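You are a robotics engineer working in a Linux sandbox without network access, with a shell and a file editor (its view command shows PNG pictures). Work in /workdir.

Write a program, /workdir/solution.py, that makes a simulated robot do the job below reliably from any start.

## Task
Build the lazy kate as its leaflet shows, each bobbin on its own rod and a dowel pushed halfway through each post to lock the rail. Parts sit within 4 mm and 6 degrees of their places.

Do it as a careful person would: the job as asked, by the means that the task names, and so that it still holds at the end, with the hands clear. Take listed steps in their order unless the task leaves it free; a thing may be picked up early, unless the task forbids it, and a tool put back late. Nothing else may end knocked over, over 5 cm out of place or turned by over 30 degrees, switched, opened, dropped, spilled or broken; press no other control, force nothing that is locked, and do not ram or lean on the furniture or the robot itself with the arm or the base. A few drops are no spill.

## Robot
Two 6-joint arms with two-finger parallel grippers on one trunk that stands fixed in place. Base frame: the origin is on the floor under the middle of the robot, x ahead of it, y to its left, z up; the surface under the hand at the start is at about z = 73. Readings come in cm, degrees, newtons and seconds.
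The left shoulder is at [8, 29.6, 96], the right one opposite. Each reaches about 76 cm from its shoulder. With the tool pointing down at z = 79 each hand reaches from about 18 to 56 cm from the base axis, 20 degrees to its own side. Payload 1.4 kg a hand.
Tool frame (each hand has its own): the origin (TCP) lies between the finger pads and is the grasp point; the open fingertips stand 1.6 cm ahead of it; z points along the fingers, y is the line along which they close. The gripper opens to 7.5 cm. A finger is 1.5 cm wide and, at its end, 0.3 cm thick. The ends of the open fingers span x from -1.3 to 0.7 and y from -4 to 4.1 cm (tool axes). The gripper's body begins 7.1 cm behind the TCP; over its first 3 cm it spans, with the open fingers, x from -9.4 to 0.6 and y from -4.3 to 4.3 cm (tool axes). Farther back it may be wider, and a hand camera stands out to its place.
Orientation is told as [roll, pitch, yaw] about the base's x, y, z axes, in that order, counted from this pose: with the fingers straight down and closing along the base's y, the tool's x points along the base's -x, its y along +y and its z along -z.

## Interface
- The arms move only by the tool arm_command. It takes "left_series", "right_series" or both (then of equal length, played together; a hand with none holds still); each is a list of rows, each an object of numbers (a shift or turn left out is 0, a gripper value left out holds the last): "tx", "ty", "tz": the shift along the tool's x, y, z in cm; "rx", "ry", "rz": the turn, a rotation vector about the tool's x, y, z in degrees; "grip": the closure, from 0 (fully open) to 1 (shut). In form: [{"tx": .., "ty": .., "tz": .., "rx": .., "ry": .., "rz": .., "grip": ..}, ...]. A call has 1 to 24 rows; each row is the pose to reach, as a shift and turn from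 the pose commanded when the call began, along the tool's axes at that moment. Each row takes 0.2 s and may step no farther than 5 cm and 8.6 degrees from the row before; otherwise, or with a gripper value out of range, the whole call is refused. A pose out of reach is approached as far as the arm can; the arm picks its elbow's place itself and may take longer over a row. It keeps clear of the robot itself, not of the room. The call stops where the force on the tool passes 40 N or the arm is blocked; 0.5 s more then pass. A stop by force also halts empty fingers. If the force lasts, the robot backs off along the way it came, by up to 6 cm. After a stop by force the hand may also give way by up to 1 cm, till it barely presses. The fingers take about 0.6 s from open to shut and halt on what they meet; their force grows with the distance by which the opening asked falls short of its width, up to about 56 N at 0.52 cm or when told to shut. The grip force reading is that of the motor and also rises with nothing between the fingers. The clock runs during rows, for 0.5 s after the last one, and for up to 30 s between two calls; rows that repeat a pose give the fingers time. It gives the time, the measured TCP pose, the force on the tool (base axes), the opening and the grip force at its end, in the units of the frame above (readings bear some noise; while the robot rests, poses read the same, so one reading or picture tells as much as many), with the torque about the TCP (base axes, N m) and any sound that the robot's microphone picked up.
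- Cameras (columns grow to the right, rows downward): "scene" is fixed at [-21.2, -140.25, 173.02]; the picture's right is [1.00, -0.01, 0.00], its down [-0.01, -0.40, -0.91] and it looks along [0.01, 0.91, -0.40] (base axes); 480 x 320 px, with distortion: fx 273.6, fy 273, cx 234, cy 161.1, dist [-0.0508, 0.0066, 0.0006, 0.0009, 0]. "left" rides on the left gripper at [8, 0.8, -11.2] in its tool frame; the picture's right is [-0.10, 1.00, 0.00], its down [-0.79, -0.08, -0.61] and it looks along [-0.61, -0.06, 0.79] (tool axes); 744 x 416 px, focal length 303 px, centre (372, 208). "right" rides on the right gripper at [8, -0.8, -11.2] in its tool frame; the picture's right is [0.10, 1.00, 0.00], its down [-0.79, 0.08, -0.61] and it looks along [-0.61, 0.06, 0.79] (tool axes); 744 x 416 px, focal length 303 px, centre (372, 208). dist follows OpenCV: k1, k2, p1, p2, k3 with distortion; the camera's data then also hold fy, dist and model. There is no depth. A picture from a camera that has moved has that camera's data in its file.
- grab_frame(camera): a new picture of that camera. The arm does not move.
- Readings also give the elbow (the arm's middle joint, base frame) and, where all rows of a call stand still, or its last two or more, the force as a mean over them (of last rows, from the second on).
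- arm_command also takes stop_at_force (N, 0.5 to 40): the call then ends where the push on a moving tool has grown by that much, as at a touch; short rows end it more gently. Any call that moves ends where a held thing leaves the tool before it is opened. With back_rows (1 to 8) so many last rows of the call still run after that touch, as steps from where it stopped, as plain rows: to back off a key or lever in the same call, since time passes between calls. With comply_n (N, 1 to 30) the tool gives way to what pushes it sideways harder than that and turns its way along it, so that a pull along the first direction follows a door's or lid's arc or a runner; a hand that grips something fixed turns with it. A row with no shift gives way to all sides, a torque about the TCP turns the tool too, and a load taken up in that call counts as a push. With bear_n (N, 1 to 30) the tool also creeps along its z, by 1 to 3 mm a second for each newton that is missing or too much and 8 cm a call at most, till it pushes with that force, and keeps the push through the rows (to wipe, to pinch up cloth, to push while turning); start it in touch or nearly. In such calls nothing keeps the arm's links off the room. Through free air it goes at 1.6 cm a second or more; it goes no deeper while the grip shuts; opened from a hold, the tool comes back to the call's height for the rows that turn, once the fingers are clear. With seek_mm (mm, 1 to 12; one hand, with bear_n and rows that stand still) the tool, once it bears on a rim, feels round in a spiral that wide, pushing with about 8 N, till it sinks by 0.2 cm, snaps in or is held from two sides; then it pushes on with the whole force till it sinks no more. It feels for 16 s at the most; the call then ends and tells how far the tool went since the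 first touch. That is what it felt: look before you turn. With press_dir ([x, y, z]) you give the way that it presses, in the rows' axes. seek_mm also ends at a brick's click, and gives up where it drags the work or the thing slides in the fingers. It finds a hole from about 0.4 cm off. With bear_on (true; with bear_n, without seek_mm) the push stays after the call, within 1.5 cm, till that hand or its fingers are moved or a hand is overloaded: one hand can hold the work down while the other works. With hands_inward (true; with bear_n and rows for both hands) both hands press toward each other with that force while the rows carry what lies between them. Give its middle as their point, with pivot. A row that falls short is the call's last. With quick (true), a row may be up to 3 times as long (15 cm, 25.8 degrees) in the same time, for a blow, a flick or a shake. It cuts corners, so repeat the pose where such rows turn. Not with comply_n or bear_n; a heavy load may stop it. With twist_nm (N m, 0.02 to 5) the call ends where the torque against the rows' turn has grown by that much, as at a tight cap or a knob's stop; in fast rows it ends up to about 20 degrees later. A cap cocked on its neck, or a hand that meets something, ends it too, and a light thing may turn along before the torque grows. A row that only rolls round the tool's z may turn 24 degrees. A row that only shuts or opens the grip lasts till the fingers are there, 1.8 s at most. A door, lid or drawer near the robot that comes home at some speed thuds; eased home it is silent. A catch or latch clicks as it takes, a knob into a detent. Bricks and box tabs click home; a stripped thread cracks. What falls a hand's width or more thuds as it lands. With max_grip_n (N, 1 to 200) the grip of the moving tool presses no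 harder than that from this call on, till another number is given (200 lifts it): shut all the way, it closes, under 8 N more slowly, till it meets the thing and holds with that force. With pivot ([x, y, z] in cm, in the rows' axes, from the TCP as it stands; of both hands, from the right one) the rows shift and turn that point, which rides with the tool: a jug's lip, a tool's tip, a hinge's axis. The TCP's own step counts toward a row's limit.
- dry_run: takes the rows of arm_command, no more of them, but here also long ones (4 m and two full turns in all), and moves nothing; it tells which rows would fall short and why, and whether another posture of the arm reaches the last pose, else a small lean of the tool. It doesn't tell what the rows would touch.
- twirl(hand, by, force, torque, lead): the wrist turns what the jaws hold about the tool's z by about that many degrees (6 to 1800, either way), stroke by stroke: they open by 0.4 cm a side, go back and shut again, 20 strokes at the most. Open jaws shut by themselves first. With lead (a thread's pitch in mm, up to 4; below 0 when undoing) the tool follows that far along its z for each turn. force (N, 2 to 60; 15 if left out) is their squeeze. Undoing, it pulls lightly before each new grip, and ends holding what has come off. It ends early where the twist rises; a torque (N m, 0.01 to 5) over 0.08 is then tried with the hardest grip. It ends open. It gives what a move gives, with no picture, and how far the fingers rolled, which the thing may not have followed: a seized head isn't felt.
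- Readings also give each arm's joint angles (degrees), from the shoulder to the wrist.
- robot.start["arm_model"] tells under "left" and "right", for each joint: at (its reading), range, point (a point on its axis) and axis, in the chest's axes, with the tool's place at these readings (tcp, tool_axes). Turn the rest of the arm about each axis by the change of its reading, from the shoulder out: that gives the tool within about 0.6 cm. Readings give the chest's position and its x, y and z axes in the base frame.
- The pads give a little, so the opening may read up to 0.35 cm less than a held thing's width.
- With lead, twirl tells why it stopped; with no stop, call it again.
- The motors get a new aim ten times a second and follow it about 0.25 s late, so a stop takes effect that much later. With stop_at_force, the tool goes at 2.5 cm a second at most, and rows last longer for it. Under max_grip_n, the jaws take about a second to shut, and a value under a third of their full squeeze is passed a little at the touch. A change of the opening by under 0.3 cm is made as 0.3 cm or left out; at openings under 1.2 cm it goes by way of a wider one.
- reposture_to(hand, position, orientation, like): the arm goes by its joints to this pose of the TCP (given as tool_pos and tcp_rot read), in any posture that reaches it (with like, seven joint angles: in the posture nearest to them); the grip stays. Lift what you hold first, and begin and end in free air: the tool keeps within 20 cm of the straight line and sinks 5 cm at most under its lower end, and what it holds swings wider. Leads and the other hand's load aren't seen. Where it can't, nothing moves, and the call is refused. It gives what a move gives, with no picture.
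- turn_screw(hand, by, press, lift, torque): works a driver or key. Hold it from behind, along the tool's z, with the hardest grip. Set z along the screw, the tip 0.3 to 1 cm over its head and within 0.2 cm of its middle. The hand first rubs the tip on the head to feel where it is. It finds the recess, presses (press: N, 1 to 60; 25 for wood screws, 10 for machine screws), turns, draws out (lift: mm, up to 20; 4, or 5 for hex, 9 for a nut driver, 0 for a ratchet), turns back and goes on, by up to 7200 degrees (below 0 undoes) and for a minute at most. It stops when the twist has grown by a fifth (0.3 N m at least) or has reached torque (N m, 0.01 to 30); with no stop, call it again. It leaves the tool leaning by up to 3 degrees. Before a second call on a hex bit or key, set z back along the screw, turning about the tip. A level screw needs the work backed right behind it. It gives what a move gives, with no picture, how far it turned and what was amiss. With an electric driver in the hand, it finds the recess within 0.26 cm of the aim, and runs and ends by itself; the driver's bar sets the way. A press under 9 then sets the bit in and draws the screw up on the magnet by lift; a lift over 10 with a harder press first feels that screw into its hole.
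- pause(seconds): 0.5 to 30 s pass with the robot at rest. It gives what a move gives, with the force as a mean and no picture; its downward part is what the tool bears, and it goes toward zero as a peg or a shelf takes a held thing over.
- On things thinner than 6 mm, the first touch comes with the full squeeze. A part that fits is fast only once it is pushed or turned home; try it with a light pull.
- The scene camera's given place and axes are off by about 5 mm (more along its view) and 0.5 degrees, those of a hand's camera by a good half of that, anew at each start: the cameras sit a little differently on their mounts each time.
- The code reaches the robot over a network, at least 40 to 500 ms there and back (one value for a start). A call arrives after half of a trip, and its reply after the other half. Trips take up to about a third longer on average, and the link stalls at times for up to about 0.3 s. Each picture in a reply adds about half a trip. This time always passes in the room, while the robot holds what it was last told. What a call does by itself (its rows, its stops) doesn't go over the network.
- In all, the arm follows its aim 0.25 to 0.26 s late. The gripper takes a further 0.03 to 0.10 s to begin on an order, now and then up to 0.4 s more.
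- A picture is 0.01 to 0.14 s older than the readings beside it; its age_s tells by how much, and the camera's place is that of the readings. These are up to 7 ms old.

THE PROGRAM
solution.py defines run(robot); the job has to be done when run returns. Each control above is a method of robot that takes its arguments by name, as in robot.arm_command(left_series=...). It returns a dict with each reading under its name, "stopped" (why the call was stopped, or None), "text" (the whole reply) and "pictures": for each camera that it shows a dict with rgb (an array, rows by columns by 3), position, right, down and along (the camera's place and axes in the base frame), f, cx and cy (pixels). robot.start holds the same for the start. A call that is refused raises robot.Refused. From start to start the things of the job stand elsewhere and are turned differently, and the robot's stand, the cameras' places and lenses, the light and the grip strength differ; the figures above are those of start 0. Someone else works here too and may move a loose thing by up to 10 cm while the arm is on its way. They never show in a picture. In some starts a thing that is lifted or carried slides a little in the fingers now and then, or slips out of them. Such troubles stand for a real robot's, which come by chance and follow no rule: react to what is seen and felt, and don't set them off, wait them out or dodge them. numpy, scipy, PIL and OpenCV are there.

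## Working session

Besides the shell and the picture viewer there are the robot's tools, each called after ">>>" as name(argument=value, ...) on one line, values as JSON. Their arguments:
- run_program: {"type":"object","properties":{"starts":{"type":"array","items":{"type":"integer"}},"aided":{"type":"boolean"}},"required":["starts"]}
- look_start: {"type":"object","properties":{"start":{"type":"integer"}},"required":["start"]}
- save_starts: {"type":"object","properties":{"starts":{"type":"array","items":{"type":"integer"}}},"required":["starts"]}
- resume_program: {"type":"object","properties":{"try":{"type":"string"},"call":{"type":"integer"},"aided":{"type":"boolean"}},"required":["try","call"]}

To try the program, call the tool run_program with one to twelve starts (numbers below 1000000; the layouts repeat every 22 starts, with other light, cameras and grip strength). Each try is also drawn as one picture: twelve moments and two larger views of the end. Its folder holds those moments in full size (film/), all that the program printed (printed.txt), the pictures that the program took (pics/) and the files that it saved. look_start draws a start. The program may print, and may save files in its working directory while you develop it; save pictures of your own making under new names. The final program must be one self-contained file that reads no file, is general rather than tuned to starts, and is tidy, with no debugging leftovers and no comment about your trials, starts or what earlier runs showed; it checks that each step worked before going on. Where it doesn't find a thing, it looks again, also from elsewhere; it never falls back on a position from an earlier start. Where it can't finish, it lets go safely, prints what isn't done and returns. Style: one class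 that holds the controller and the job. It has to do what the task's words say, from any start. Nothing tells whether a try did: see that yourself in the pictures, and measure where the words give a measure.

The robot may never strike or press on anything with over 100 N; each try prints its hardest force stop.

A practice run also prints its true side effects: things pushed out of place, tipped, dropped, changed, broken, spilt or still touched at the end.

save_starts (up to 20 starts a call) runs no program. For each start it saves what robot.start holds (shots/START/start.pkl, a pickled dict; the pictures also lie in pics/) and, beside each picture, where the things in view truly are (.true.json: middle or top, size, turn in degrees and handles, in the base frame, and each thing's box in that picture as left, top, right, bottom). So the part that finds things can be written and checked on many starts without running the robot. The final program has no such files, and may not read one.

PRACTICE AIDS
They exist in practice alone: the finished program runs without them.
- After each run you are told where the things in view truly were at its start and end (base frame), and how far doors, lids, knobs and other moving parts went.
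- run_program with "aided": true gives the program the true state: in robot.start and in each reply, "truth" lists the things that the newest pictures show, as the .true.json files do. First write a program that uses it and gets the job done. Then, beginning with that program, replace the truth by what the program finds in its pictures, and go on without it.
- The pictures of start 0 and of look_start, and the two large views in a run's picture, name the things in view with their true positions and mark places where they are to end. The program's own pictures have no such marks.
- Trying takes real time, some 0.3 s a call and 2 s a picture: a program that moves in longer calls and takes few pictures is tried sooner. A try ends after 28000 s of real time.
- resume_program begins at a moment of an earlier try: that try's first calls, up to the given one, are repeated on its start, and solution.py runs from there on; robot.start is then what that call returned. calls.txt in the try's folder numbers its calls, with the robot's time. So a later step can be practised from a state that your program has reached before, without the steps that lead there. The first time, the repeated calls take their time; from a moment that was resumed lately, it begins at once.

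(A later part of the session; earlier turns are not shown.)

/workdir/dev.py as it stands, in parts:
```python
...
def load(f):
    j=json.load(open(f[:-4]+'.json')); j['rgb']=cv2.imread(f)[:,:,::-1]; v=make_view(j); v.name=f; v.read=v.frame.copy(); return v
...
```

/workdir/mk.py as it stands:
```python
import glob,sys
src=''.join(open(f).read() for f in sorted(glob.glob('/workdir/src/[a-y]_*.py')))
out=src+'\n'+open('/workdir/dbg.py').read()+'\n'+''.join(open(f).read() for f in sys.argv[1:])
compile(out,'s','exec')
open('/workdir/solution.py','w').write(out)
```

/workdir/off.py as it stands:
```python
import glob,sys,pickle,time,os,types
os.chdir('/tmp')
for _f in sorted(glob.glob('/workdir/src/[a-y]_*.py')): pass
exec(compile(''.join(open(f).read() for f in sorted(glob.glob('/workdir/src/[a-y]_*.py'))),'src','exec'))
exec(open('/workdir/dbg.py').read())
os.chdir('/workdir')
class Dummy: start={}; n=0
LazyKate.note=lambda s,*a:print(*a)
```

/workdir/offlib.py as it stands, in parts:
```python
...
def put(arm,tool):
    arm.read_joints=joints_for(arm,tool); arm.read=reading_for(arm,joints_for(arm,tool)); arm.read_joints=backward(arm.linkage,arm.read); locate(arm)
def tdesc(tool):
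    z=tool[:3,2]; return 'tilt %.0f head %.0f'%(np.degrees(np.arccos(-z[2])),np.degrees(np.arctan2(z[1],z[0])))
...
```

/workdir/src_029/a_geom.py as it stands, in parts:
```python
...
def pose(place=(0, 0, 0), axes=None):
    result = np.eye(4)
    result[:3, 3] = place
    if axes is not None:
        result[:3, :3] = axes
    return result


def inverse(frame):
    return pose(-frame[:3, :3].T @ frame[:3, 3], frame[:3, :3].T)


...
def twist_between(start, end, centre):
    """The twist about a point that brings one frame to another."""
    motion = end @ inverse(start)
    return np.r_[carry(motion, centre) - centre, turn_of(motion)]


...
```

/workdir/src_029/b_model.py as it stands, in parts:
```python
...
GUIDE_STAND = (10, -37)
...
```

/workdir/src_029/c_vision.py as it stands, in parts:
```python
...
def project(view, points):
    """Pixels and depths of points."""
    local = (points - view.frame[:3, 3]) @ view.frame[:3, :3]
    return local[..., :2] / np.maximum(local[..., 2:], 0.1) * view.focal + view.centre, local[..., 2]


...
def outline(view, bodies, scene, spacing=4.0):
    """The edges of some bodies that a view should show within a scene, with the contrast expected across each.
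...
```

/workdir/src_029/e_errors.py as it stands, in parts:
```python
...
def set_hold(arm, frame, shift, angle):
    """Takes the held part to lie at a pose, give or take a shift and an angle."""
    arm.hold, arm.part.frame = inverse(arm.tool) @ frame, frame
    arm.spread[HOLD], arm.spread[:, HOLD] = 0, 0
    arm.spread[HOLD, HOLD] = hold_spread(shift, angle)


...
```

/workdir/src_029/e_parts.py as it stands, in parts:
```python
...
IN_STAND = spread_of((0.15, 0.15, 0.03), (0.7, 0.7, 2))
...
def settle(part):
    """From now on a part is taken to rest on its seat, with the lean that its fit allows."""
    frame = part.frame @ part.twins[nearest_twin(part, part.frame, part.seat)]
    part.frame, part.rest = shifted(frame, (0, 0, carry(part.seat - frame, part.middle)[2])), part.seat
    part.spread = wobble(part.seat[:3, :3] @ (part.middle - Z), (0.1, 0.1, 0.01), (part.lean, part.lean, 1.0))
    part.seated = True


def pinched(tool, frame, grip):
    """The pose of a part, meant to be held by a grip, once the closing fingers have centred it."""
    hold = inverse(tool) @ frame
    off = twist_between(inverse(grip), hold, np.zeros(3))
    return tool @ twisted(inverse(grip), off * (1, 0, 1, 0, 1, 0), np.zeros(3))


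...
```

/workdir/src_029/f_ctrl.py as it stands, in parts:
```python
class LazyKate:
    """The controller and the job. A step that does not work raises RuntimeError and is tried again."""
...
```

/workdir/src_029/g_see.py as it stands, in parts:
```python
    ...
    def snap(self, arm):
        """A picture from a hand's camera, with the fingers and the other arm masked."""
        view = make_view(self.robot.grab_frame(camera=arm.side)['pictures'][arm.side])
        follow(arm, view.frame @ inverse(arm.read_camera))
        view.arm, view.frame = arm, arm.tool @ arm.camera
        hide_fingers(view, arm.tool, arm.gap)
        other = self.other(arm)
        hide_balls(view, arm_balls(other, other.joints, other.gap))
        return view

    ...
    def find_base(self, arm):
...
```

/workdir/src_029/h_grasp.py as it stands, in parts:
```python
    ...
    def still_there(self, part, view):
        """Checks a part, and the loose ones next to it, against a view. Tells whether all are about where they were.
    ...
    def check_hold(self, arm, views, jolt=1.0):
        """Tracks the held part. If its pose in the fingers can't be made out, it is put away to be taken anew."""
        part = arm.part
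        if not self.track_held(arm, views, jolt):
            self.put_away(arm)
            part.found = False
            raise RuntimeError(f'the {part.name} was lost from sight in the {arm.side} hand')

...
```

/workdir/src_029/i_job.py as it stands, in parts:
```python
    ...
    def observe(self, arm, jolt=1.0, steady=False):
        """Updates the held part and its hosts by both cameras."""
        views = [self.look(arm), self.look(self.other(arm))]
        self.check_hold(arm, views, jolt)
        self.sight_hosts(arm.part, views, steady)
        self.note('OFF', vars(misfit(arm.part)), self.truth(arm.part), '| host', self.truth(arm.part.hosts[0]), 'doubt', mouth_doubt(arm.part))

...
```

View /workdir/v/m.png

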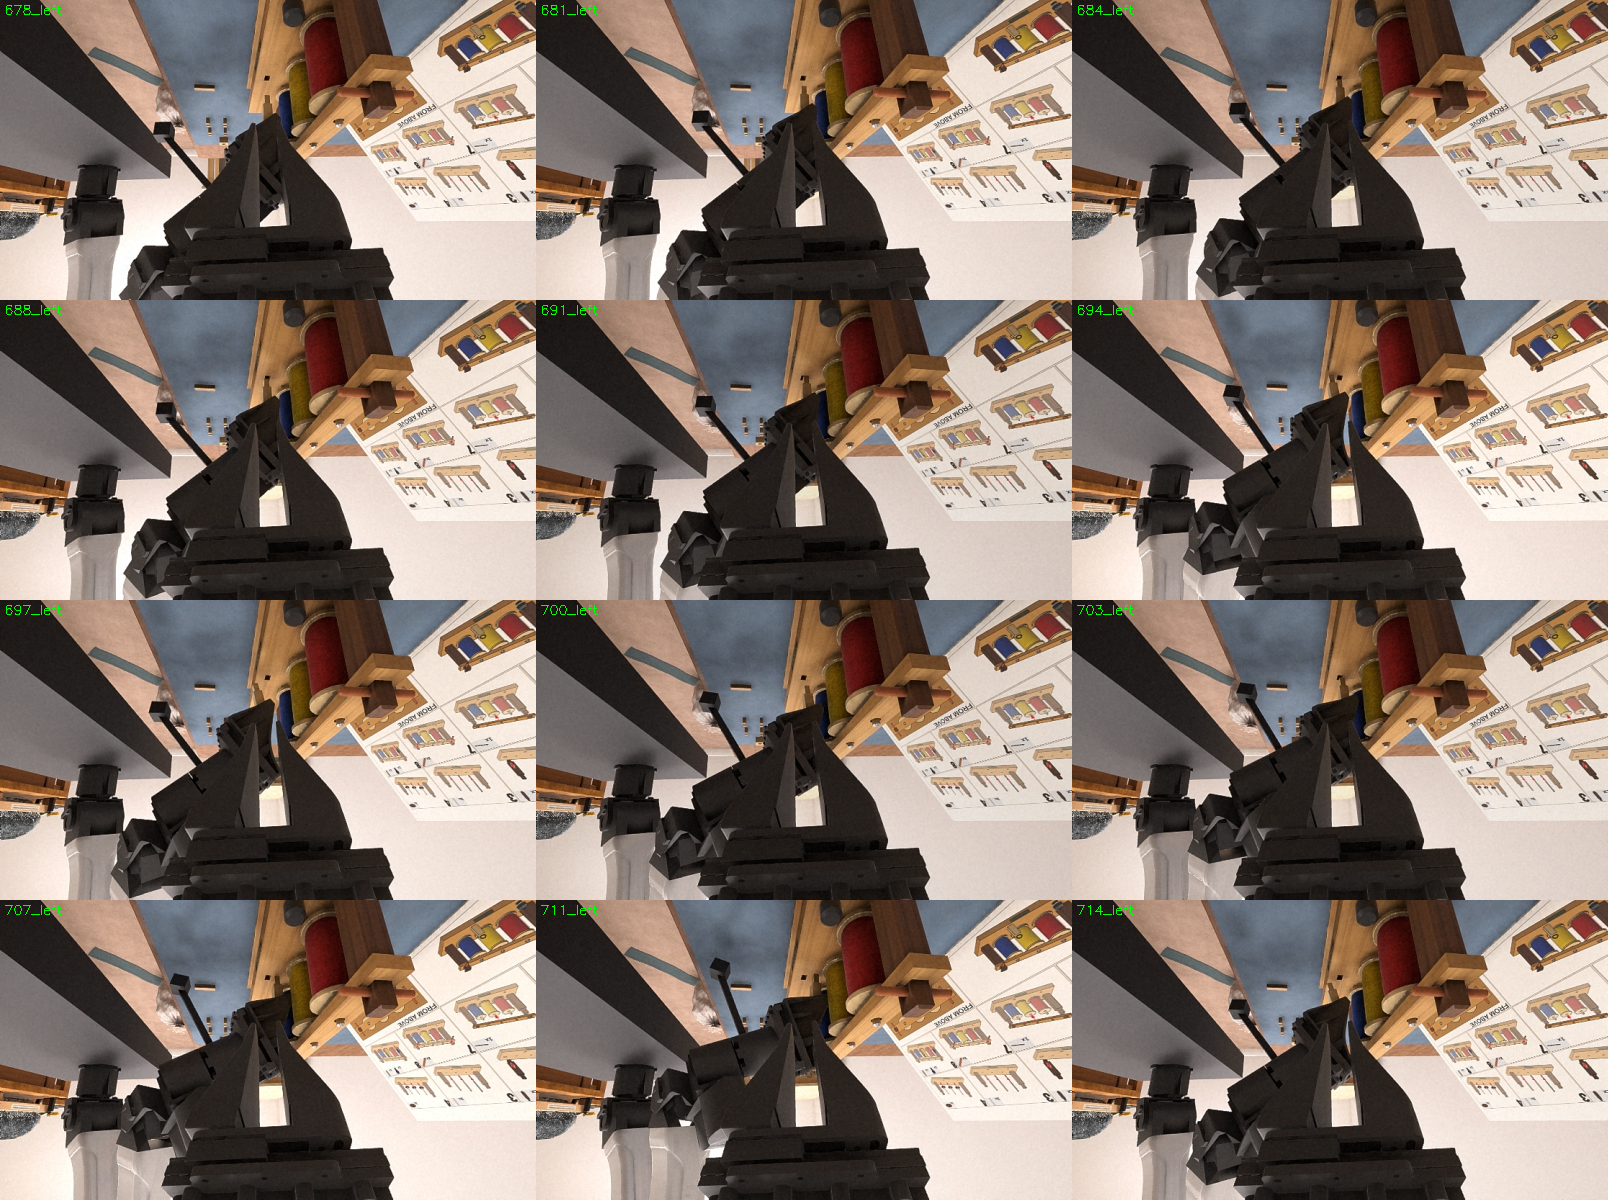

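```bash
cd /workdir; cat offlib.py; cat runs/029_start80/pics/690_right.json; ls shots | tr '\n' ' '; cat show2.py
```

```text
exec(open('/workdir/off.py').read())
import json
def layout(s):
    st=pickle.load(open(f'/workdir/shots/{s}/start.pkl','rb'))
    r=Dummy(); r.start=st
    k=LazyKate(r)
    T=json.load(open(f'/workdir/shots/{s}/pics/000_scene.true.json'))['things']
    for c in ('left','right'): T+=json.load(open(f'/workdir/shots/{s}/pics/000_{c}.true.json'))['things']
    g=[t for t in T if 'dowel' in t['name']]; K=np.array((g[0]['centre'][0]+12.5,max(t['centre'][1] for t in g)+24,73.9))
    for a in k.arms: a.foot=pose(-K); locate(a)
    k.unknown=[]; k.K=K
    for p in k.parts:
        if not p.loose: continue
        key={'rail':'top rail','peg':'tension peg'}.get(p.name,p.name.split()[0]+' plying')
        t=next((t for t in T if key in t['name']),None)
        if t is None: print('no truth',p.name); p.found=True; continue
        c=np.array(t['centre'])-K
        if p.name=='rail': R=turn((0,0,t['yaw']+90))
        elif t['tilt']: R=turn((0,0,t['yaw']+90))@turn((0,90,0))
        else: R=np.eye(3)
        p.frame=p.rest=pose(c,R)@pose(-p.middle); p.found=True; p.spread=LYING
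    return k
def put(arm,tool):
    arm.read_joints=joints_for(arm,tool); arm.read=reading_for(arm,joints_for(arm,tool)); arm.read_joints=backward(arm.linkage,arm.read); locate(arm)
def tdesc(tool):
    z=tool[:3,2]; return 'tilt %.0f head %.0f'%(np.degrees(np.arccos(-z[2])),np.degrees(np.arctan2(z[1],z[0])))
import zlib
def run_views(run):
    d=sorted(glob.glob(f'/workdir/runs/{run}*'))[0]
    S=pickle.load(open(d+'/states.pkl','rb')); P=sorted((f for f in glob.glob(d+'/pics/*.png') if not os.path.basename(f).startswith('000_')),key=lambda f:int(os.path.basename(f).split('_')[0]))
    return d,S,P
def get_view(S,P,n):
    s=next(s for s in S if s['n']==n); f=P[s['pic']-1]
    j=json.load(open(f[:-4]+'.json')); j['rgb']=cv2.imread(f)[:,:,::-1]; v=make_view(j); v.name=f'{n}.png'; v.file=f
    v.frame=s['frame']; v.hidden=np.unpackbits(np.frombuffer(zlib.decompress(s['hidden']),np.uint8))[:v.hidden.size].reshape(v.hidden.shape)>0
    return v,s
def set_state(k,s):
    for p,(f,fo) in zip(k.parts,s['parts']): p.frame=f; p.found=fo
    k.base.frame=s['base']
def load_ck(d):
    return restore(Dummy(),sorted(glob.glob(d+'/ck_*.pkl'),key=lambda f:int(f.split('_')[-1][:-4]))[-1])
_d=open('/workdir/dev.py').read(); exec(_d[_d.index('def draw('):])
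def level_under(place,bodies): return 30 - cast(bodies, np.array([place[0], place[1], 30.0]), -Z[None])[0][0]
{"position": [24.7, -11.14, 81.42], "right": [-0.0548, 0.9972, -0.0502], "down": [0.013, 0.0511, 0.9986], "along": [0.9984, 0.054, -0.0156], "f": 302.9, "cx": 372.0, "cy": 208.0, "age_s": 0.043}0 1 10 11 12 13 14 15 16 17 18 19 2 20 21 3 4 5 6 7 8 9 # show2.py RUN partidx n...  -> raw crops with the estimate at the NEXT state drawn
exec(open('/workdir/offlib.py').read())
def rv(run):
    d=f'/workdir/runs/{run}'
    S=pickle.load(open(d+'/states.pkl','rb')); P=sorted((f for f in glob.glob(d+'/pics/*.png') if not os.path.basename(f).startswith('000_')),key=lambda f:int(os.path.basename(f).split('_')[0]))
    return d,S,P
if __name__=='__main__':
    ims=[]
    for spec in sys.argv[1:]:
        run,n=spec.split(':')[:2]; d,S,P=rv(run); v,s=get_view(S,P,int(n)); im=cv2.imread(v.file)
        if len(spec.split(':'))>2:
            x0,y0,x1,y1=map(int,spec.split(':')[2].split(',')); im=cv2.resize(im[y0:y1,x0:x1],(744,416),interpolation=cv2.INTER_CUBIC)
        cv2.putText(im,f'{run}:{n} {s["side"]}',(5,18),0,0.6,(0,255,255),2); ims.append(im)
    while len(ims)%2: ims.append(ims[0]*0)
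    cv2.imwrite('/workdir/v/m.png',np.vstack([np.hstack(ims[i:i+2]) for i in range(0,len(ims),2)]))
```

>>> save_starts(starts=[80])

```text
shots/80: start.pkl, pics/000_scene.true.json, pics/000_right.true.json, pics/000_left.true.json
```

```bash
cd /workdir; python mk.py; cat > t46.py <<'E'
# offline replay of the guide step of 029_start80
exec(open('/workdir/offlib.py').read())
d='/workdir/runs/029_start80'
P=sorted(glob.glob(d+'/pics/*.png'),key=lambda p:int(p.split('/')[-1].split('_')[0]))[3:]
G=[int(l.split()[0]) for l in open(d+'/calls.txt') if 'grab_frame' in l]
M=dict(zip(G,P))
class Fake:
    def grab_frame(s,camera):
        s.n=s.q.pop(0); f=M[s.n]; assert camera in f,(s.n,f,camera); j=json.load(open(f[:-4]+'.json')); j['rgb']=cv2.imread(f)[:,:,::-1]; return {'pictures':{camera:j}}
r=Fake(); r.start=pickle.load(open('/workdir/shots/80/start.pkl','rb')); r.n=0; r.truth=None
k=LazyKate(r); VERB=[0]
LazyKate.note=lambda s,*a: VERB[0] and print(f'[{r.n}]',*map(_fmt,a))
def arm_of(n): return k.left if 'left' in M[n] else k.right
def look(n): r.q=[n]; return k.look(arm_of(n))
for n in G[:2]: r.q=[n]; print(n,M[n][-14:],k.find_base(arm_of(n)))
k.unknown=[]
for p in k.parts: p.found=True; p.frame=p.rest=p.seat; p.loose=False; settle(p)
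g=k.parts[15]; g.frame=g.rest=pose((*GUIDE_STAND,0.2)); g.seated=False; g.spread=IN_STAND; g.attempts=1
k.left.gap=1.5; k.right.gap=3.0
for n in [n for n in G if 480<n<610]: look(n)
R=k.right; R.gap=3.6
for n in (612,614): k.still_there(g,look(n))
tool=R.tool@pose((0,0,2.5)); T=(g.frame@g.twins@g.grips.poses[:,None]); e=np.linalg.norm((T-tool)*(3,3,3,1),axis=(2,3)); kind,tw=np.unravel_index(np.argmin(e),e.shape)
grip=g.twins[tw]@g.grips.poses[kind]; print('grip',grip[:3,3],tdesc(g.frame@grip),e.min(),g.grips.widths[kind])
put(R,g.frame@grip); R.part,R.grip,R.width=g,grip,g.grips.widths[kind]; R.gap=1.7
set_hold(R,pinched(R.tool,g.frame,grip),0.15,2.0)
def obs(n,jolt,steady=False):
    r.q=[n,n+1]; k.observe(R,jolt,steady); print('   hold',twist_between(inverse(R.grip),R.hold,np.zeros(3)))
if __name__=='__main__':
    VERB[0]=1
    k.check_hold(R,[look(618)])
    for n,j in ((622,1),(625,.5),(628,.2),(631,1),(634,1),(637,1),(640,1),(643,.5)): obs(n,j)
E
python t46.py 2>&1 | grep -v anchor | cut -c1-200; sed -n '618,660p' runs/029_start80/calls.txt | awk '{printf "%s:%s:%s ",$1,$2,substr($4,1,1)}'
```

```text
4 s/005_left.png True
6 /007_right.png True
grip [0.  0.  4.5] tilt 50 head 0 0.312610131015746 1.8
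[618] held own guide True 0.88 56 [-0.1  -0.   -0.2   0.67  2.58  0.59]
[623] held own guide False 0.52 52 [ 0.03  0.03  0.01 -0.96  0.77 -1.03]
[623] held witness guide False 0.32 22 [-0.06  0.   -0.02  0.05 -0.58  0.32]
[623] sight base True 0.95 111 [-0.    0.01  0.   -0.   -0.    0.15]
[623] OFF height=4.89 aside=0.10 angle=0.46 rise=0.00  | host  doubt [-0.01  0.01  0.  ]
   hold [ 0.25  0.    0.04 -0.38  1.47  0.36]
[626] held own guide True 0.55 51 [-0.03 -0.    0.05 -0.94  0.84 -0.14]
[626] held witness guide False 0.42 19 [-0.07 -0.    0.01  0.04 -1.18  0.37]
[626] sight base True 0.95 122 [-0.    0.    0.   -0.01 -0.04  0.05]
[626] OFF height=3.36 aside=0.07 angle=0.50 rise=0.00  | host  doubt [-0.01  0.01  0.  ]
   hold [ 0.24 -0.   -0.01  0.01  1.89 -0.15]
[629] held own guide True 0.7 50 [ 0.09  0.01 -0.02  0.05  0.63  0.47]
[629] held witness guide False 0.19 16 [-0.02 -0.    0.    0.01  0.08  0.2 ]
[629] sight base True 0.95 114 [-0.01  0.01  0.   -0.01 -0.04  0.18]
[629] OFF height=2.07 aside=0.12 angle=0.41 rise=0.00  | host  doubt [-0.01  0.01  0.  ]
   hold [ 0.23 -0.    0.01 -0.06  1.9  -0.13]
[632] held own guide True 0.68 53 [-0.02 -0.03  0.01 -0.15  0.3   0.65]
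[632] held witness guide False 0.24 17 [ 0.02  0.   -0.   -0.03 -0.29  0.52]
[632] sight base True 0.96 112 [-0.    0.    0.   -0.01 -0.04  0.2 ]
[632] OFF height=2.02 aside=0.14 angle=1.00 rise=0.00  | host  doubt [-0.01  0.01  0.  ]
   hold [ 0.23 -0.02  0.   -0.01  2.07 -0.45]
[635] held own guide True 0.88 43 [-0.1   0.04  0.02  0.2   0.72 -0.22]
[635] held witness guide False 0.24 17 [ 0.04  0.01 -0.01 -0.02 -0.09  0.22]
[635] sight base True 0.96 103 [-0.01  0.01  0.   -0.02 -0.03  0.19]
[635] OFF height=1.62 aside=0.40 angle=0.61 rise=0.00  | host  doubt [-0.01  0.01  0.  ]
   hold [ 0.26  0.01 -0.07 -0.03  2.59 -0.02]
[638] SLID [ 0.13 -0.08 -0.7  -0.8   6.19 -0.42] -5 7
[638] held own guide True 0.86 50 [ 0.01 -0.01  0.02  0.28  2.19  0.43]
[638] held witness guide False 0.4 20 [ 0.06  0.   -0.01 -0.03 -0.51 -0.27]
[638] sight base True 0.99 98 [-0.    0.02  0.01 -0.02 -0.03  0.11]
[638] OFF height=1.70 aside=1.40 angle=3.41 rise=0.00  | host  doubt [-0.01  0.02  0.  ]
   hold [ 0.38 -0.09 -0.81 -0.94  9.26 -0.45]
[641] held own guide True 0.83 47 [-0.22  0.03  0.06 -0.03  1.32 -0.46]
[641] held witness guide False 0.15 20 [-0.07  0.   -0.    0.05 -0.69  0.08]
[641] sight base True 0.99 109 [ 0.01  0.01  0.   -0.   -0.04  0.08]
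[641] OFF height=3.04 aside=1.92 angle=5.83 rise=0.00  | host  doubt [-0.01  0.01  0.  ]
   hold [ 0.43 -0.06 -0.98 -0.8   9.95 -0.12]
[644] held own guide True 0.69 32 [ 0.05 -0.02 -0.01 -0.09  0.19  0.35]
[644] held witness guide False 0.12 17 [ 0.09  0.01 -0.03  0.03 -2.56  0.1 ]
[644] sight base True 0.95 91 [ 0.01  0.    0.    0.   -0.03  0.08]
[644] OFF height=3.45 aside=0.06 angle=1.41 rise=0.00  | host  doubt [-0.01  0.01  0.  ]
   hold [ 0.43 -0.08 -0.97 -0.94  9.87 -0.33]
618:1088.9:g 619:1095.2:a 620:1096.3:a 621:1099.5:a 622:1099.7:g 623:1100.1:g 624:1103.7:a 625:1103.8:g 626:1104.3:g 627:1107.9:a 628:1108.1:g 629:1108.5:g 630:1112.2:a 631:1112.5:g 632:1112.9:g 633:1117.2:a 634:1117.4:g 635:1117.8:g 636:1135.7:a 637:1135.9:g 638:1136.3:g 639:1140.6:a 640:1140.8:g 641:1141.2:g 642:1145.7:a 643:1145.9:g 644:1146.3:g 645:1149.9:a 646:1150.1:g 647:1150.5:g 648:1157.1:a 649:1160.2:a 650:1160.4:g 651:1160.8:g 652:1179.1:a 653:1179.3:g 654:1179.7:g 655:1184.2:a 656:1184.4:g 657:1184.9:g 658:1189.2:a 659:1189.5:g 660:1189.9:g 
```

```bash
cd /workdir; cat > t47.py <<'E'
exec(open('/workdir/t46.py').read().split("if __name__")[0])
k.check_hold(R,[look(618)])
rows=[[],[],[],[]]
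def crop(v,w,c):
    px=project(v,c)[0].astype(int); im=cv2.copyMakeBorder(v.rgb[:,:,::-1].astype(np.uint8),100,100,100,100,0); x,y=px+100
    big=cv2.resize(im[y-w:y+w,x-w:x+w],(260,260),interpolation=cv2.INTER_CUBIC); ov=big.copy()
    e=outline(v,[g],k.scene,3.0)
    for p in (project(v,e.points)[0]-px+w+0.5)*130/w: cv2.circle(ov,tuple(p.astype(int)),1,(0,255,0),-1)
    return big,ov
import io,contextlib
for n,j in ((622,1),(625,.5),(628,.2),(631,1),(634,1),(637,1),(640,1)):
    obs(n,j)
    if n<625: continue
    a,b=crop(R.view,55,np.array([-3.7,-3.5,4.2])); c,e=crop(k.left.view,28,np.array([-3.7,-3.5,3.4]))
    cv2.putText(a,str(n),(4,16),0,.6,(0,255,255),2)
    for row,im in zip(rows,(a,b,c,e)): row.append(im)
cv2.imwrite('/workdir/v/m.png',np.vstack([np.hstack(r_) for r_ in rows]))
E
python t47.py >/dev/null
```

```text
(no output)
```

View /workdir/v/m.png

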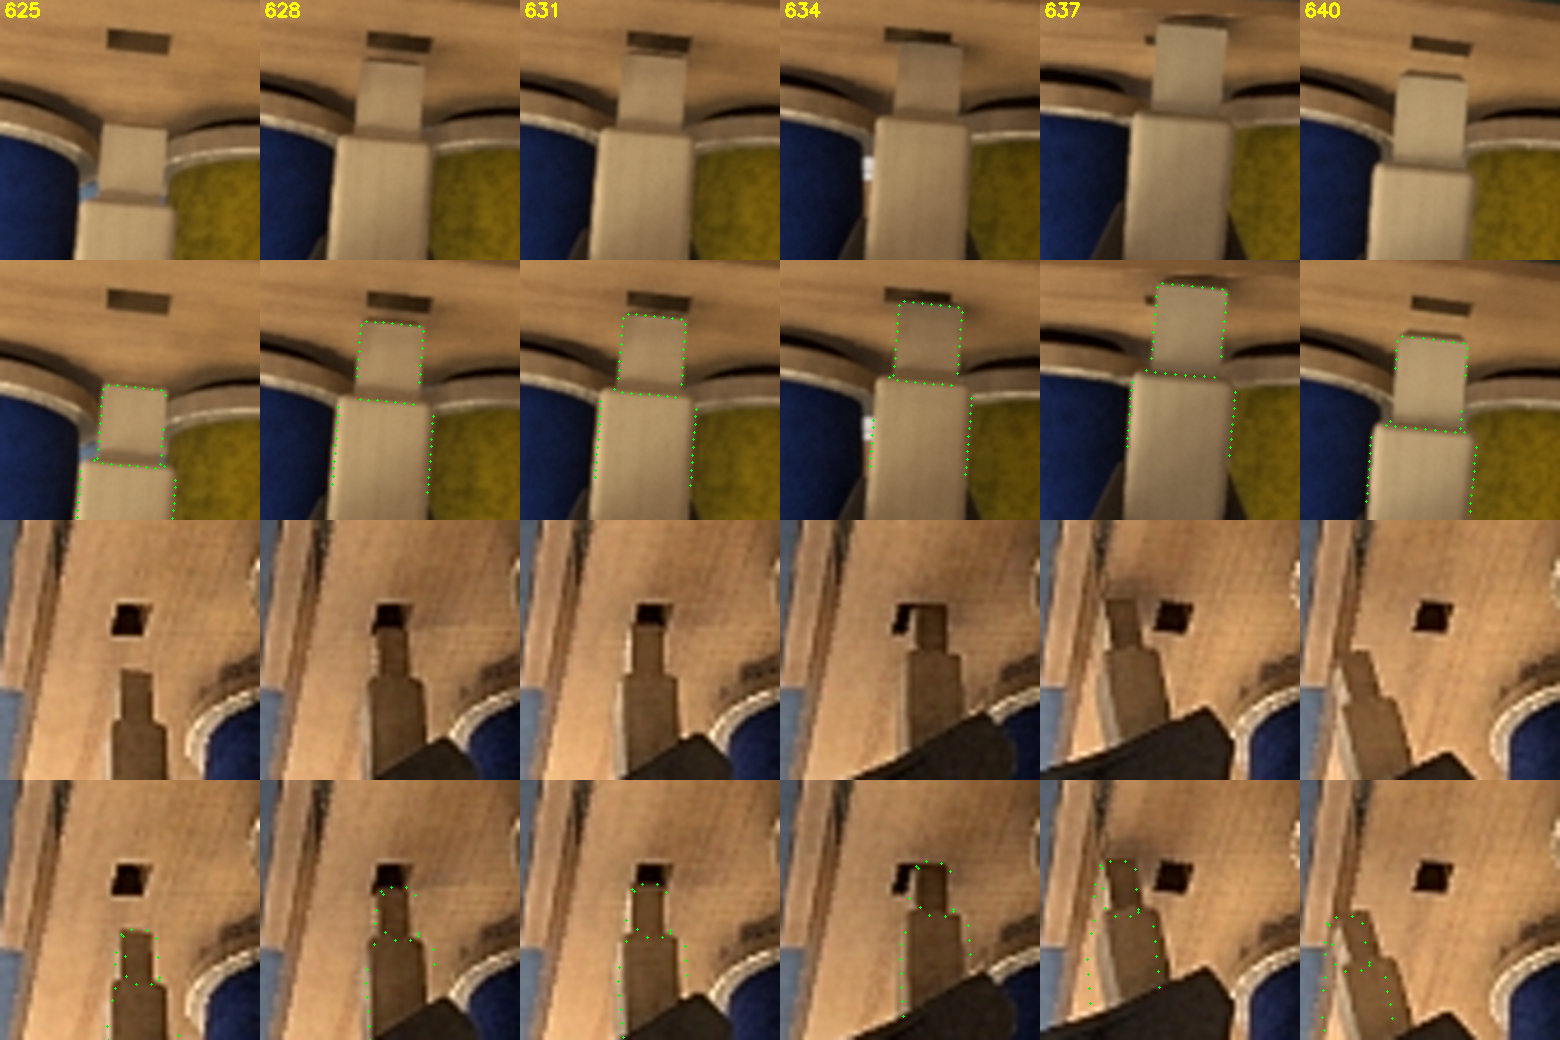

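```bash
cd /workdir; cat > t48.py <<'E'
import re,glob,sys
from collections import Counter,defaultdict
st=defaultdict(Counter)
for d in sorted(sum([glob.glob(f'runs/{r}_*') for r in sys.argv[1:]],[])):
    try: L=open(d+'/notes.txt').read().split('\n')
    except: continue
    cur=None; wit=[]
    for i,l in enumerate(L):
        m=re.match(r'\[\d+\] STEP (\w+)',l)
        if m: cur=m[1]; st[cur]['n']+=1
        m=re.match(r'\[\d+\] held (own|witness) (\w+) (?:bobbin )?(\w+)',l)
        if m: st[m[2]][m[1]+m[3]]+=1
        if 'seek_mm' in l:
            before=next(x for x in L[i::-1] if ' OFF ' in x); after=next((x for x in L[i:] if ' OFF ' in x),'')
            f=lambda x:re.findall(r'(?:height|aside|angle)=(\S+)',x)
            b,a=f(before),f(after)
            ok=a and float(a[0])<{'post':1.35,'rod':1.45,'peg':1.15,'guide':1.05}[cur]
            st[cur]['seek_ok' if ok else 'seek_no']+=1
            if cur=='guide' or not ok: print(d[5:],cur,l.split()[0],b,a,'OK' if ok else '--',re.findall(r'tilt (\S+)',after)[:1],l.split('gap=')[1][5:90])
for k,v in st.items(): print(k,dict(v))
E
python t48.py 024 025 026 027 028
```

```text
024_start11 post [72] ['1.66', '0.26', '0.82'] ['1.76', '0.26', '1.87'] -- ['2'] he left tool went since the first touch: [-0.01, -0.01, -0.01]
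024_start14 guide [681] ['1.45', '0.14', '0.23'] ['-0.31', '0.38', '11.65'] OK ['3'] the right tool went since the first touch: [0.05, -0.2, -1.64]
024_start4 guide [613] ['1.44', '0.12', '0.47'] ['0.03', '0.20', '4.12'] OK ['1'] the right tool went since the first touch: [0.0, 0.0, -0.02]
025_start6 peg [654] ['1.63', '0.66', '2.94'] ['1.66', '0.72', '6.56'] -- ['7'] the right tool went since the first touch: [-0.09, 0.03, -0.03] | head pan, tilt: [-8
026_start27 post [48] ['1.89', '0.33', '1.80'] ['1.92', '0.27', '2.36'] -- ['2'] the left tool went since the first touch: [0.01, 0.01, -0.06]
026_start27 post [97] ['1.53', '0.19', '0.58'] ['1.39', '0.26', '2.56'] -- ['3'] the left tool went since the first touch: [-0.01, -0.01, -0.01]
026_start27 guide [651] ['1.48', '0.09', '1.19'] ['0.03', '0.17', '2.75'] OK ['0'] STOP stopped in row 6 (right hand): it sank and bears again, or is held from two side
026_start42 guide [614] ['1.45', '0.04', '0.75'] ['0.09', '0.06', '0.72'] OK ['0'] STOP stopped in row 6 (right hand): it sank and bears again, or is held from two side
027_start45 rod [551] ['1.57', '0.36', '1.39'] ['1.50', '1.21', '7.45'] -- ['2'] the left tool went since the first touch: [-0.04, -0.03, -0.2]
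027_start45 rod [567] ['1.53', '0.28', '1.48'] ['1.45', '0.99', '7.72'] -- ['1'] the left tool went since the first touch: [-0.05, -0.1, -0.2]
027_start46 rod [402] ['1.85', '0.26', '4.88'] ['1.98', '2.17', '21.60'] -- ['158'] TOP stopped in row 6 (left hand): it sank and bears again, or is held from two sides;
027_start53 rod [461] ['4.98', '1.29', '5.09'] ['6.32', '0.06', '0.06'] -- ['15'] the left tool went since the first touch: [-0.18, 0.09, 0.12]
027_start54 guide [1078] ['1.37', '0.07', '1.03'] ['-0.05', '0.07', '1.60'] OK ['1'] STOP stopped in row 6 (left hand): it sank and bears again, or is held from two sides
027_start55 guide [690] ['1.49', '0.10', '0.89'] ['0.01', '0.09', '4.47'] OK ['1'] STOP stopped in row 6 (left hand): it sank and bears again, or is held from two sides
028_start58 post [89] ['1.77', '0.33', '1.46'] ['1.70', '0.39', '3.95'] -- ['4'] the left tool went since the first touch: [0.09, -0.02, -0.11]
028_start59 guide [844] ['1.79', '1.03', '4.50'] ['1.21', '1.61', '10.29'] -- ['10'] the right tool went since the first touch: [-0.35, -0.16, -0.14]
028_start60 rod [156] ['1.64', '0.23', '1.34'] ['1.49', '0.10', '13.44'] -- ['14'] the left tool went since the first touch: [0.17, 0.28, -0.29]
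028_start62 rod [179] ['1.69', '0.16', '0.53'] ['1.62', '0.14', '0.23'] -- ['1'] he left tool went since the first touch: [-0.05, -0.01, -0.06]
028_start63 guide [858] ['1.43', '0.11', '0.96'] ['-0.05', '0.25', '5.30'] OK ['1'] TOP stopped in row 6 (right hand): it sank and bears again, or is held from two sides
028_start65 guide [756] ['1.48', '0.07', '0.88'] ['0.03', '0.18', '3.58'] OK ['3'] STOP stopped in row 6 (left hand): it sank and bears again, or is held from two sides
028_start66 rod [157] ['3.20', '0.46', '2.01'] ['2.99', '0.59', '3.88'] -- ['4'] the left tool went since the first touch: [0.01, 0.05, -0.02] | head pan, tilt: [12.0
028_start66 rod [185] ['2.58', '0.81', '0.10'] ['7.74', '0.69', '0.79'] -- ['179'] the left tool went since the first touch: [-8.73, 4.79, -9.5] | head pan, tilt: [12.0
028_start66 rod [225] ['2.40', '0.65', '3.95'] ['7.35', '0.40', '0.86'] -- ['0'] TOP stopped in row 6 (left hand): the held thing left the tool; the commanded pose is
028_start66 rod [260] ['2.40', '0.45', '2.35'] ['2.12', '0.93', '2.30'] -- ['3'] the left tool went since the first touch: [0.13, 0.47, -0.14] | head pan, tilt: [12.0
028_start66 rod [276] ['2.24', '0.25', '3.65'] ['1.91', '0.42', '0.58'] -- ['3'] the left tool went since the first touch: [0.16, 0.42, -0.23] | head pan, tilt: [12.0
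028_start66 rod [292] ['2.00', '0.21', '2.82'] ['1.66', '0.35', '5.12'] -- ['5'] the left tool went since the first touch: [0.04, 0.4, -0.23] | head pan, tilt: [12.0,
028_start66 rod [329] ['2.10', '0.45', '1.16'] ['2.03', '0.06', '6.33'] -- ['7'] the left tool went since the first touch: [-0.66, 0.28, -0.24] | head pan, tilt: [12.
028_start66 rod [345] ['2.07', '0.49', '1.71'] ['2.14', '0.35', '3.81'] -- ['4'] the left tool went since the first touch: [-0.82, 0.42, -0.14] | head pan, tilt: [12.
028_start66 rod [361] ['2.16', '0.55', '2.14'] ['2.03', '1.06', '3.34'] -- ['4'] left hand out of reach, approached as far as the arm can: row 6 (row 6: joint 4 at it
028_start66 rod [398] ['2.39', '0.52', '2.15'] ['2.44', '0.34', '0.74'] -- ['1'] the right tool went since the first touch: [-0.11, -0.04, -0.29] | head pan, tilt: [1
028_start66 rod [414] ['2.38', '0.24', '1.48'] ['2.34', '0.99', '8.08'] -- ['8'] the right tool went since the first touch: [0.14, 0.27, -0.18] | head pan, tilt: [12.
028_start66 rod [430] ['2.37', '0.40', '1.13'] ['2.42', '0.23', '0.49'] -- ['0'] the right tool went since the first touch: [-0.14, -0.12, -0.31] | head pan, tilt: [1
028_start66 rod [464] ['2.42', '0.42', '0.51'] ['2.40', '0.28', '2.23'] -- ['2'] the right tool went since the first touch: [-0.06, -0.12, -0.32] | head pan, tilt: [1
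028_start66 rod [479] ['3.21', '0.37', '1.92'] ['3.18', '0.36', '1.76'] -- ['2'] right hand out of reach, approached as far as the arm can: row 1, 2, 3, 4, 5, 6 (row 
028_start66 rod [495] ['2.39', '0.32', '2.09'] ['2.41', '0.50', '2.18'] -- ['2'] right hand out of reach, approached as far as the arm can: row 1, 2, 3, 4, 5, 6 (row 
028_start66 rod [537] ['3.32', '0.08', '1.50'] ['2.45', '0.19', '4.88'] -- ['18'] the left tool went since the first touch: [0.14, 0.11, -0.19] | head pan, tilt: [12.0
028_start66 rod [556] ['2.56', '0.68', '3.91'] ['1.89', '0.83', '17.81'] -- ['20'] the left tool went since the first touch: [-0.12, 0.17, -0.37] | head pan, tilt: [12.
028_start66 rod [575] ['2.60', '1.05', '3.10'] ['2.00', '1.32', '14.13'] -- ['16'] the left tool went since the first touch: [0.05, 0.02, -0.23] | head pan, tilt: [12.0
028_start66 rod [592] ['2.54', '1.17', '4.89'] ['1.60', '0.90', '25.07'] -- ['25'] the left tool went since the first touch: [-0.42, -0.11, -0.53] | head pan, tilt: [12
028_start66 rod [608] ['2.86', '0.41', '6.37'] ['2.47', '0.55', '10.45'] -- ['8'] the left tool went since the first touch: [0.06, 0.03, -0.05] | head pan, tilt: [12.0
028_start66 rod [623] ['2.59', '0.83', '2.17'] ['2.31', '0.74', '6.48'] -- ['3'] the left tool went since the first touch: [0.04, 0.01, -0.01] | head pan, tilt: [12.0
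028_start66 rod [641] ['2.40', '0.85', '2.69'] ['2.10', '0.82', '8.23'] -- ['3'] the left tool went since the first touch: [-0.03, 0.02, -0.02] | head pan, tilt: [12.
028_start66 rod [657] ['2.29', '1.14', '3.44'] ['1.92', '1.10', '8.61'] -- ['5'] the left tool went since the first touch: [-0.04, -0.01, -0.03] | head pan, tilt: [12
028_start66 peg [1718] ['2.07', '0.98', '2.21'] ['1.41', '1.16', '9.65'] -- ['10'] the right tool went since the first touch: [0.05, 0.07, -0.12] | head pan, tilt: [12.
028_start66 peg [1733] ['2.14', '0.97', '2.53'] ['1.46', '1.17', '9.61'] -- ['10'] the right tool went since the first touch: [0.06, 0.05, -0.11] | head pan, tilt: [12.
028_start66 peg [1754] ['2.08', '0.78', '1.71'] ['1.50', '1.10', '9.56'] -- ['10'] the right tool went since the first touch: [0.06, 0.08, -0.11] | head pan, tilt: [12.
028_start66 peg [1770] ['2.09', '0.89', '2.41'] ['1.50', '1.15', '9.30'] -- ['9'] the right tool went since the first touch: [0.06, 0.11, -0.1] | head pan, tilt: [12.0
028_start66 peg [1788] ['2.10', '0.88', '1.96'] ['1.45', '1.08', '8.84'] -- ['9'] the right tool went since the first touch: [0.06, 0.07, -0.1] | head pan, tilt: [12.0
028_start66 peg [1804] ['1.71', '0.97', '2.66'] ['1.54', '1.09', '5.74'] -- ['5'] the right tool went since the first touch: [0.05, 0.04, -0.04] | head pan, tilt: [12.
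028_start66 peg [1820] ['2.12', '1.08', '3.19'] ['1.42', '1.28', '10.33'] -- ['10'] the right tool went since the first touch: [0.04, 0.06, -0.12] | head pan, tilt: [12.
028_start66 peg [1835] ['2.10', '0.92', '2.05'] ['1.53', '1.23', '9.49'] -- ['9'] the right tool went since the first touch: [0.05, 0.06, -0.11] | head pan, tilt: [12.
028_start66 peg [1853] ['2.07', '0.84', '2.23'] ['1.43', '1.13', '9.29'] -- ['9'] the right tool went since the first touch: [0.05, 0.08, -0.1] | head pan, tilt: [12.0
028_start66 peg [1869] ['2.05', '1.00', '2.29'] ['1.48', '1.35', '10.07'] -- ['10'] the right tool went since the first touch: [0.07, 0.08, -0.11] | head pan, tilt: [12.
028_start66 peg [1887] ['2.07', '0.86', '2.29'] ['1.49', '1.19', '10.31'] -- ['10'] the right tool went since the first touch: [0.03, 0.07, -0.11] | head pan, tilt: [12.
028_start66 peg [1902] ['2.06', '0.90', '2.16'] ['1.44', '1.20', '9.39'] -- ['10'] the right tool went since the first touch: [0.06, 0.07, -0.1] | head pan, tilt: [12.0
028_start66 peg [1922] ['2.05', '0.72', '2.14'] ['1.44', '1.05', '9.94'] -- ['9'] the right tool went since the first touch: [0.04, 0.07, -0.11] | head pan, tilt: [12.
028_start66 peg [1937] ['2.01', '0.56', '1.42'] ['1.41', '0.87', '9.67'] -- ['9'] the right tool went since the first touch: [0.06, 0.03, -0.11] | head pan, tilt: [12.
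028_start66 peg [1958] ['2.05', '0.83', '2.09'] ['1.44', '1.07', '9.95'] -- ['9'] the right tool went since the first touch: [0.04, 0.06, -0.1] | head pan, tilt: [12.0
028_start66 peg [1997] ['2.17', '0.07', '0.22'] ['2.03', '0.11', '4.80'] -- ['4'] the left tool went since the first touch: [0.03, 0.01, -0.05] | head pan, tilt: [12.0
028_start66 peg [2015] ['2.22', '0.21', '0.34'] ['2.00', '0.23', '4.24'] -- ['3'] the left tool went since the first touch: [0.02, -0.01, -0.04] | head pan, tilt: [12.
028_start66 peg [2033] ['2.22', '0.09', '0.25'] ['2.04', '0.09', '4.01'] -- ['4'] the left tool went since the first touch: [0.06, 0.02, -0.04] | head pan, tilt: [12.0
028_start66 guide [2087] ['2.42', '0.04', '0.51'] ['2.23', '0.12', '0.42'] -- ['1'] the right tool went since the first touch: [-0.01, 0.01, -0.01] | head pan, tilt: [12
028_start66 guide [2102] ['2.39', '0.08', '0.30'] ['2.25', '0.13', '0.64'] -- ['1'] the right tool went since the first touch: [-0.02, 0.02, 0.0] | head pan, tilt: [12.0
028_start66 guide [2117] ['2.32', '0.10', '0.67'] ['2.12', '0.14', '0.87'] -- ['1'] the right tool went since the first touch: [0.0, 0.0, -0.01] | head pan, tilt: [12.0,
028_start66 guide [2133] ['2.02', '0.08', '0.53'] ['1.84', '0.19', '1.49'] -- ['2'] the right tool went since the first touch: [0.0, 0.02, 0.0] | head pan, tilt: [12.0, 
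028_start66 guide [2151] ['1.82', '0.12', '0.42'] ['1.61', '0.10', '0.77'] -- ['2'] the right tool went since the first touch: [0.01, 0.02, 0.0] | head pan, tilt: [12.0,
028_start66 guide [2166] ['1.93', '0.15', '1.11'] ['1.71', '0.30', '2.28'] -- ['4'] the right tool went since the first touch: [-0.02, 0.01, -0.01] | head pan, tilt: [12
028_start66 guide [2186] ['1.68', '0.07', '0.73'] ['1.48', '0.09', '0.93'] -- ['2'] the right tool went since the first touch: [0.01, 0.01, 0.0] | head pan, tilt: [12.0,
028_start66 guide [2205] ['1.54', '0.05', '0.14'] ['1.45', '0.12', '1.25'] -- ['3'] the right tool went since the first touch: [0.01, -0.01, 0.0] | head pan, tilt: [12.0
028_start66 guide [2223] ['1.58', '0.04', '0.31'] ['1.40', '0.15', '1.10'] -- ['3'] the right tool went since the first touch: [-0.01, 0.02, 0.0] | head pan, tilt: [12.0
028_start66 guide [2240] ['1.58', '0.15', '0.54'] ['1.36', '0.13', '1.33'] -- ['3'] the right tool went since the first touch: [-0.02, 0.01, -0.01] | head pan, tilt: [12
028_start66 guide [2256] ['1.26', '0.18', '1.27'] ['1.35', '0.20', '1.97'] -- ['4'] the right tool went since the first touch: [0.01, 0.0, 0.0] | head pan, tilt: [12.0, 
028_start66 guide [2272] ['1.42', '0.11', '1.04'] ['1.29', '0.10', '1.38'] -- ['3'] the right tool went since the first touch: [0.0, 0.03, 0.0] | head pan, tilt: [12.0, 
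028_start67 guide [876] ['1.44', '0.07', '0.37'] ['-0.00', '0.49', '6.40'] OK ['0'] the left tool went since the first touch: [0.03, 0.01, -0.12]
028_start68 rod [159] ['1.75', '0.24', '1.64'] ['1.72', '0.41', '1.53'] -- ['2'] the left tool went since the first touch: [0.25, 0.17, -0.26]
028_start68 rod [175] ['1.73', '0.24', '1.93'] ['1.73', '0.14', '4.18'] -- ['4'] the left tool went since the first touch: [-0.53, -0.02, -0.27]
028_start68 guide [864] ['1.76', '0.06', '0.85'] ['0.31', '0.05', '4.10'] OK ['3'] STOP stopped in row 6 (right hand): it sank and bears again, or is held from two side
post {'n': 120, 'ownTrue': 846, 'witnessTrue': 682, 'seek_no': 4, 'seek_ok': 33, 'witnessFalse': 5, 'ownFalse': 1}
rod {'n': 178, 'ownTrue': 1257, 'witnessTrue': 1034, 'ownFalse': 75, 'seek_ok': 56, 'witnessFalse': 64, 'ownNone': 9, 'seek_no': 31, 'witnessNone': 10}
washer {'n': 177, 'ownTrue': 901, 'witnessTrue': 342, 'witnessNone': 427, 'ownNone': 31, 'witnessFalse': 12}
yellow {'n': 59, 'ownTrue': 334, 'witnessTrue': 257, 'witnessFalse': 9, 'witnessNone': 1}
blue {'n': 58, 'ownTrue': 303, 'witnessTrue': 247, 'witnessFalse': 3}
red {'n': 58, 'ownTrue': 305, 'witnessTrue': 245, 'ownFalse': 1, 'witnessFalse': 1}
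rail {'n': 58, 'ownTrue': 379, 'witnessNone': 54, 'witnessTrue': 261, 'ownFalse': 3, 'witnessFalse': 1}
dowel {'n': 116, 'ownTrue': 760, 'witnessTrue': 1172, 'witnessFalse': 44, 'ownNone': 834, 'witnessNone': 119, 'ownFalse': 2}
peg {'n': 57, 'ownTrue': 493, 'witnessTrue': 78, 'witnessNone': 323, 'ownFalse': 6, 'seek_ok': 26, 'witnessFalse': 26, 'seek_no': 19, 'ownNone': 1}
guide {'n': 57, 'ownTrue': 371, 'witnessTrue': 135, 'witnessFalse': 165, 'seek_ok': 10, 'witnessNone': 40, 'ownFalse': 55, 'ownNone': 31, 'seek_no': 13}
inspection {'n': 56}
```

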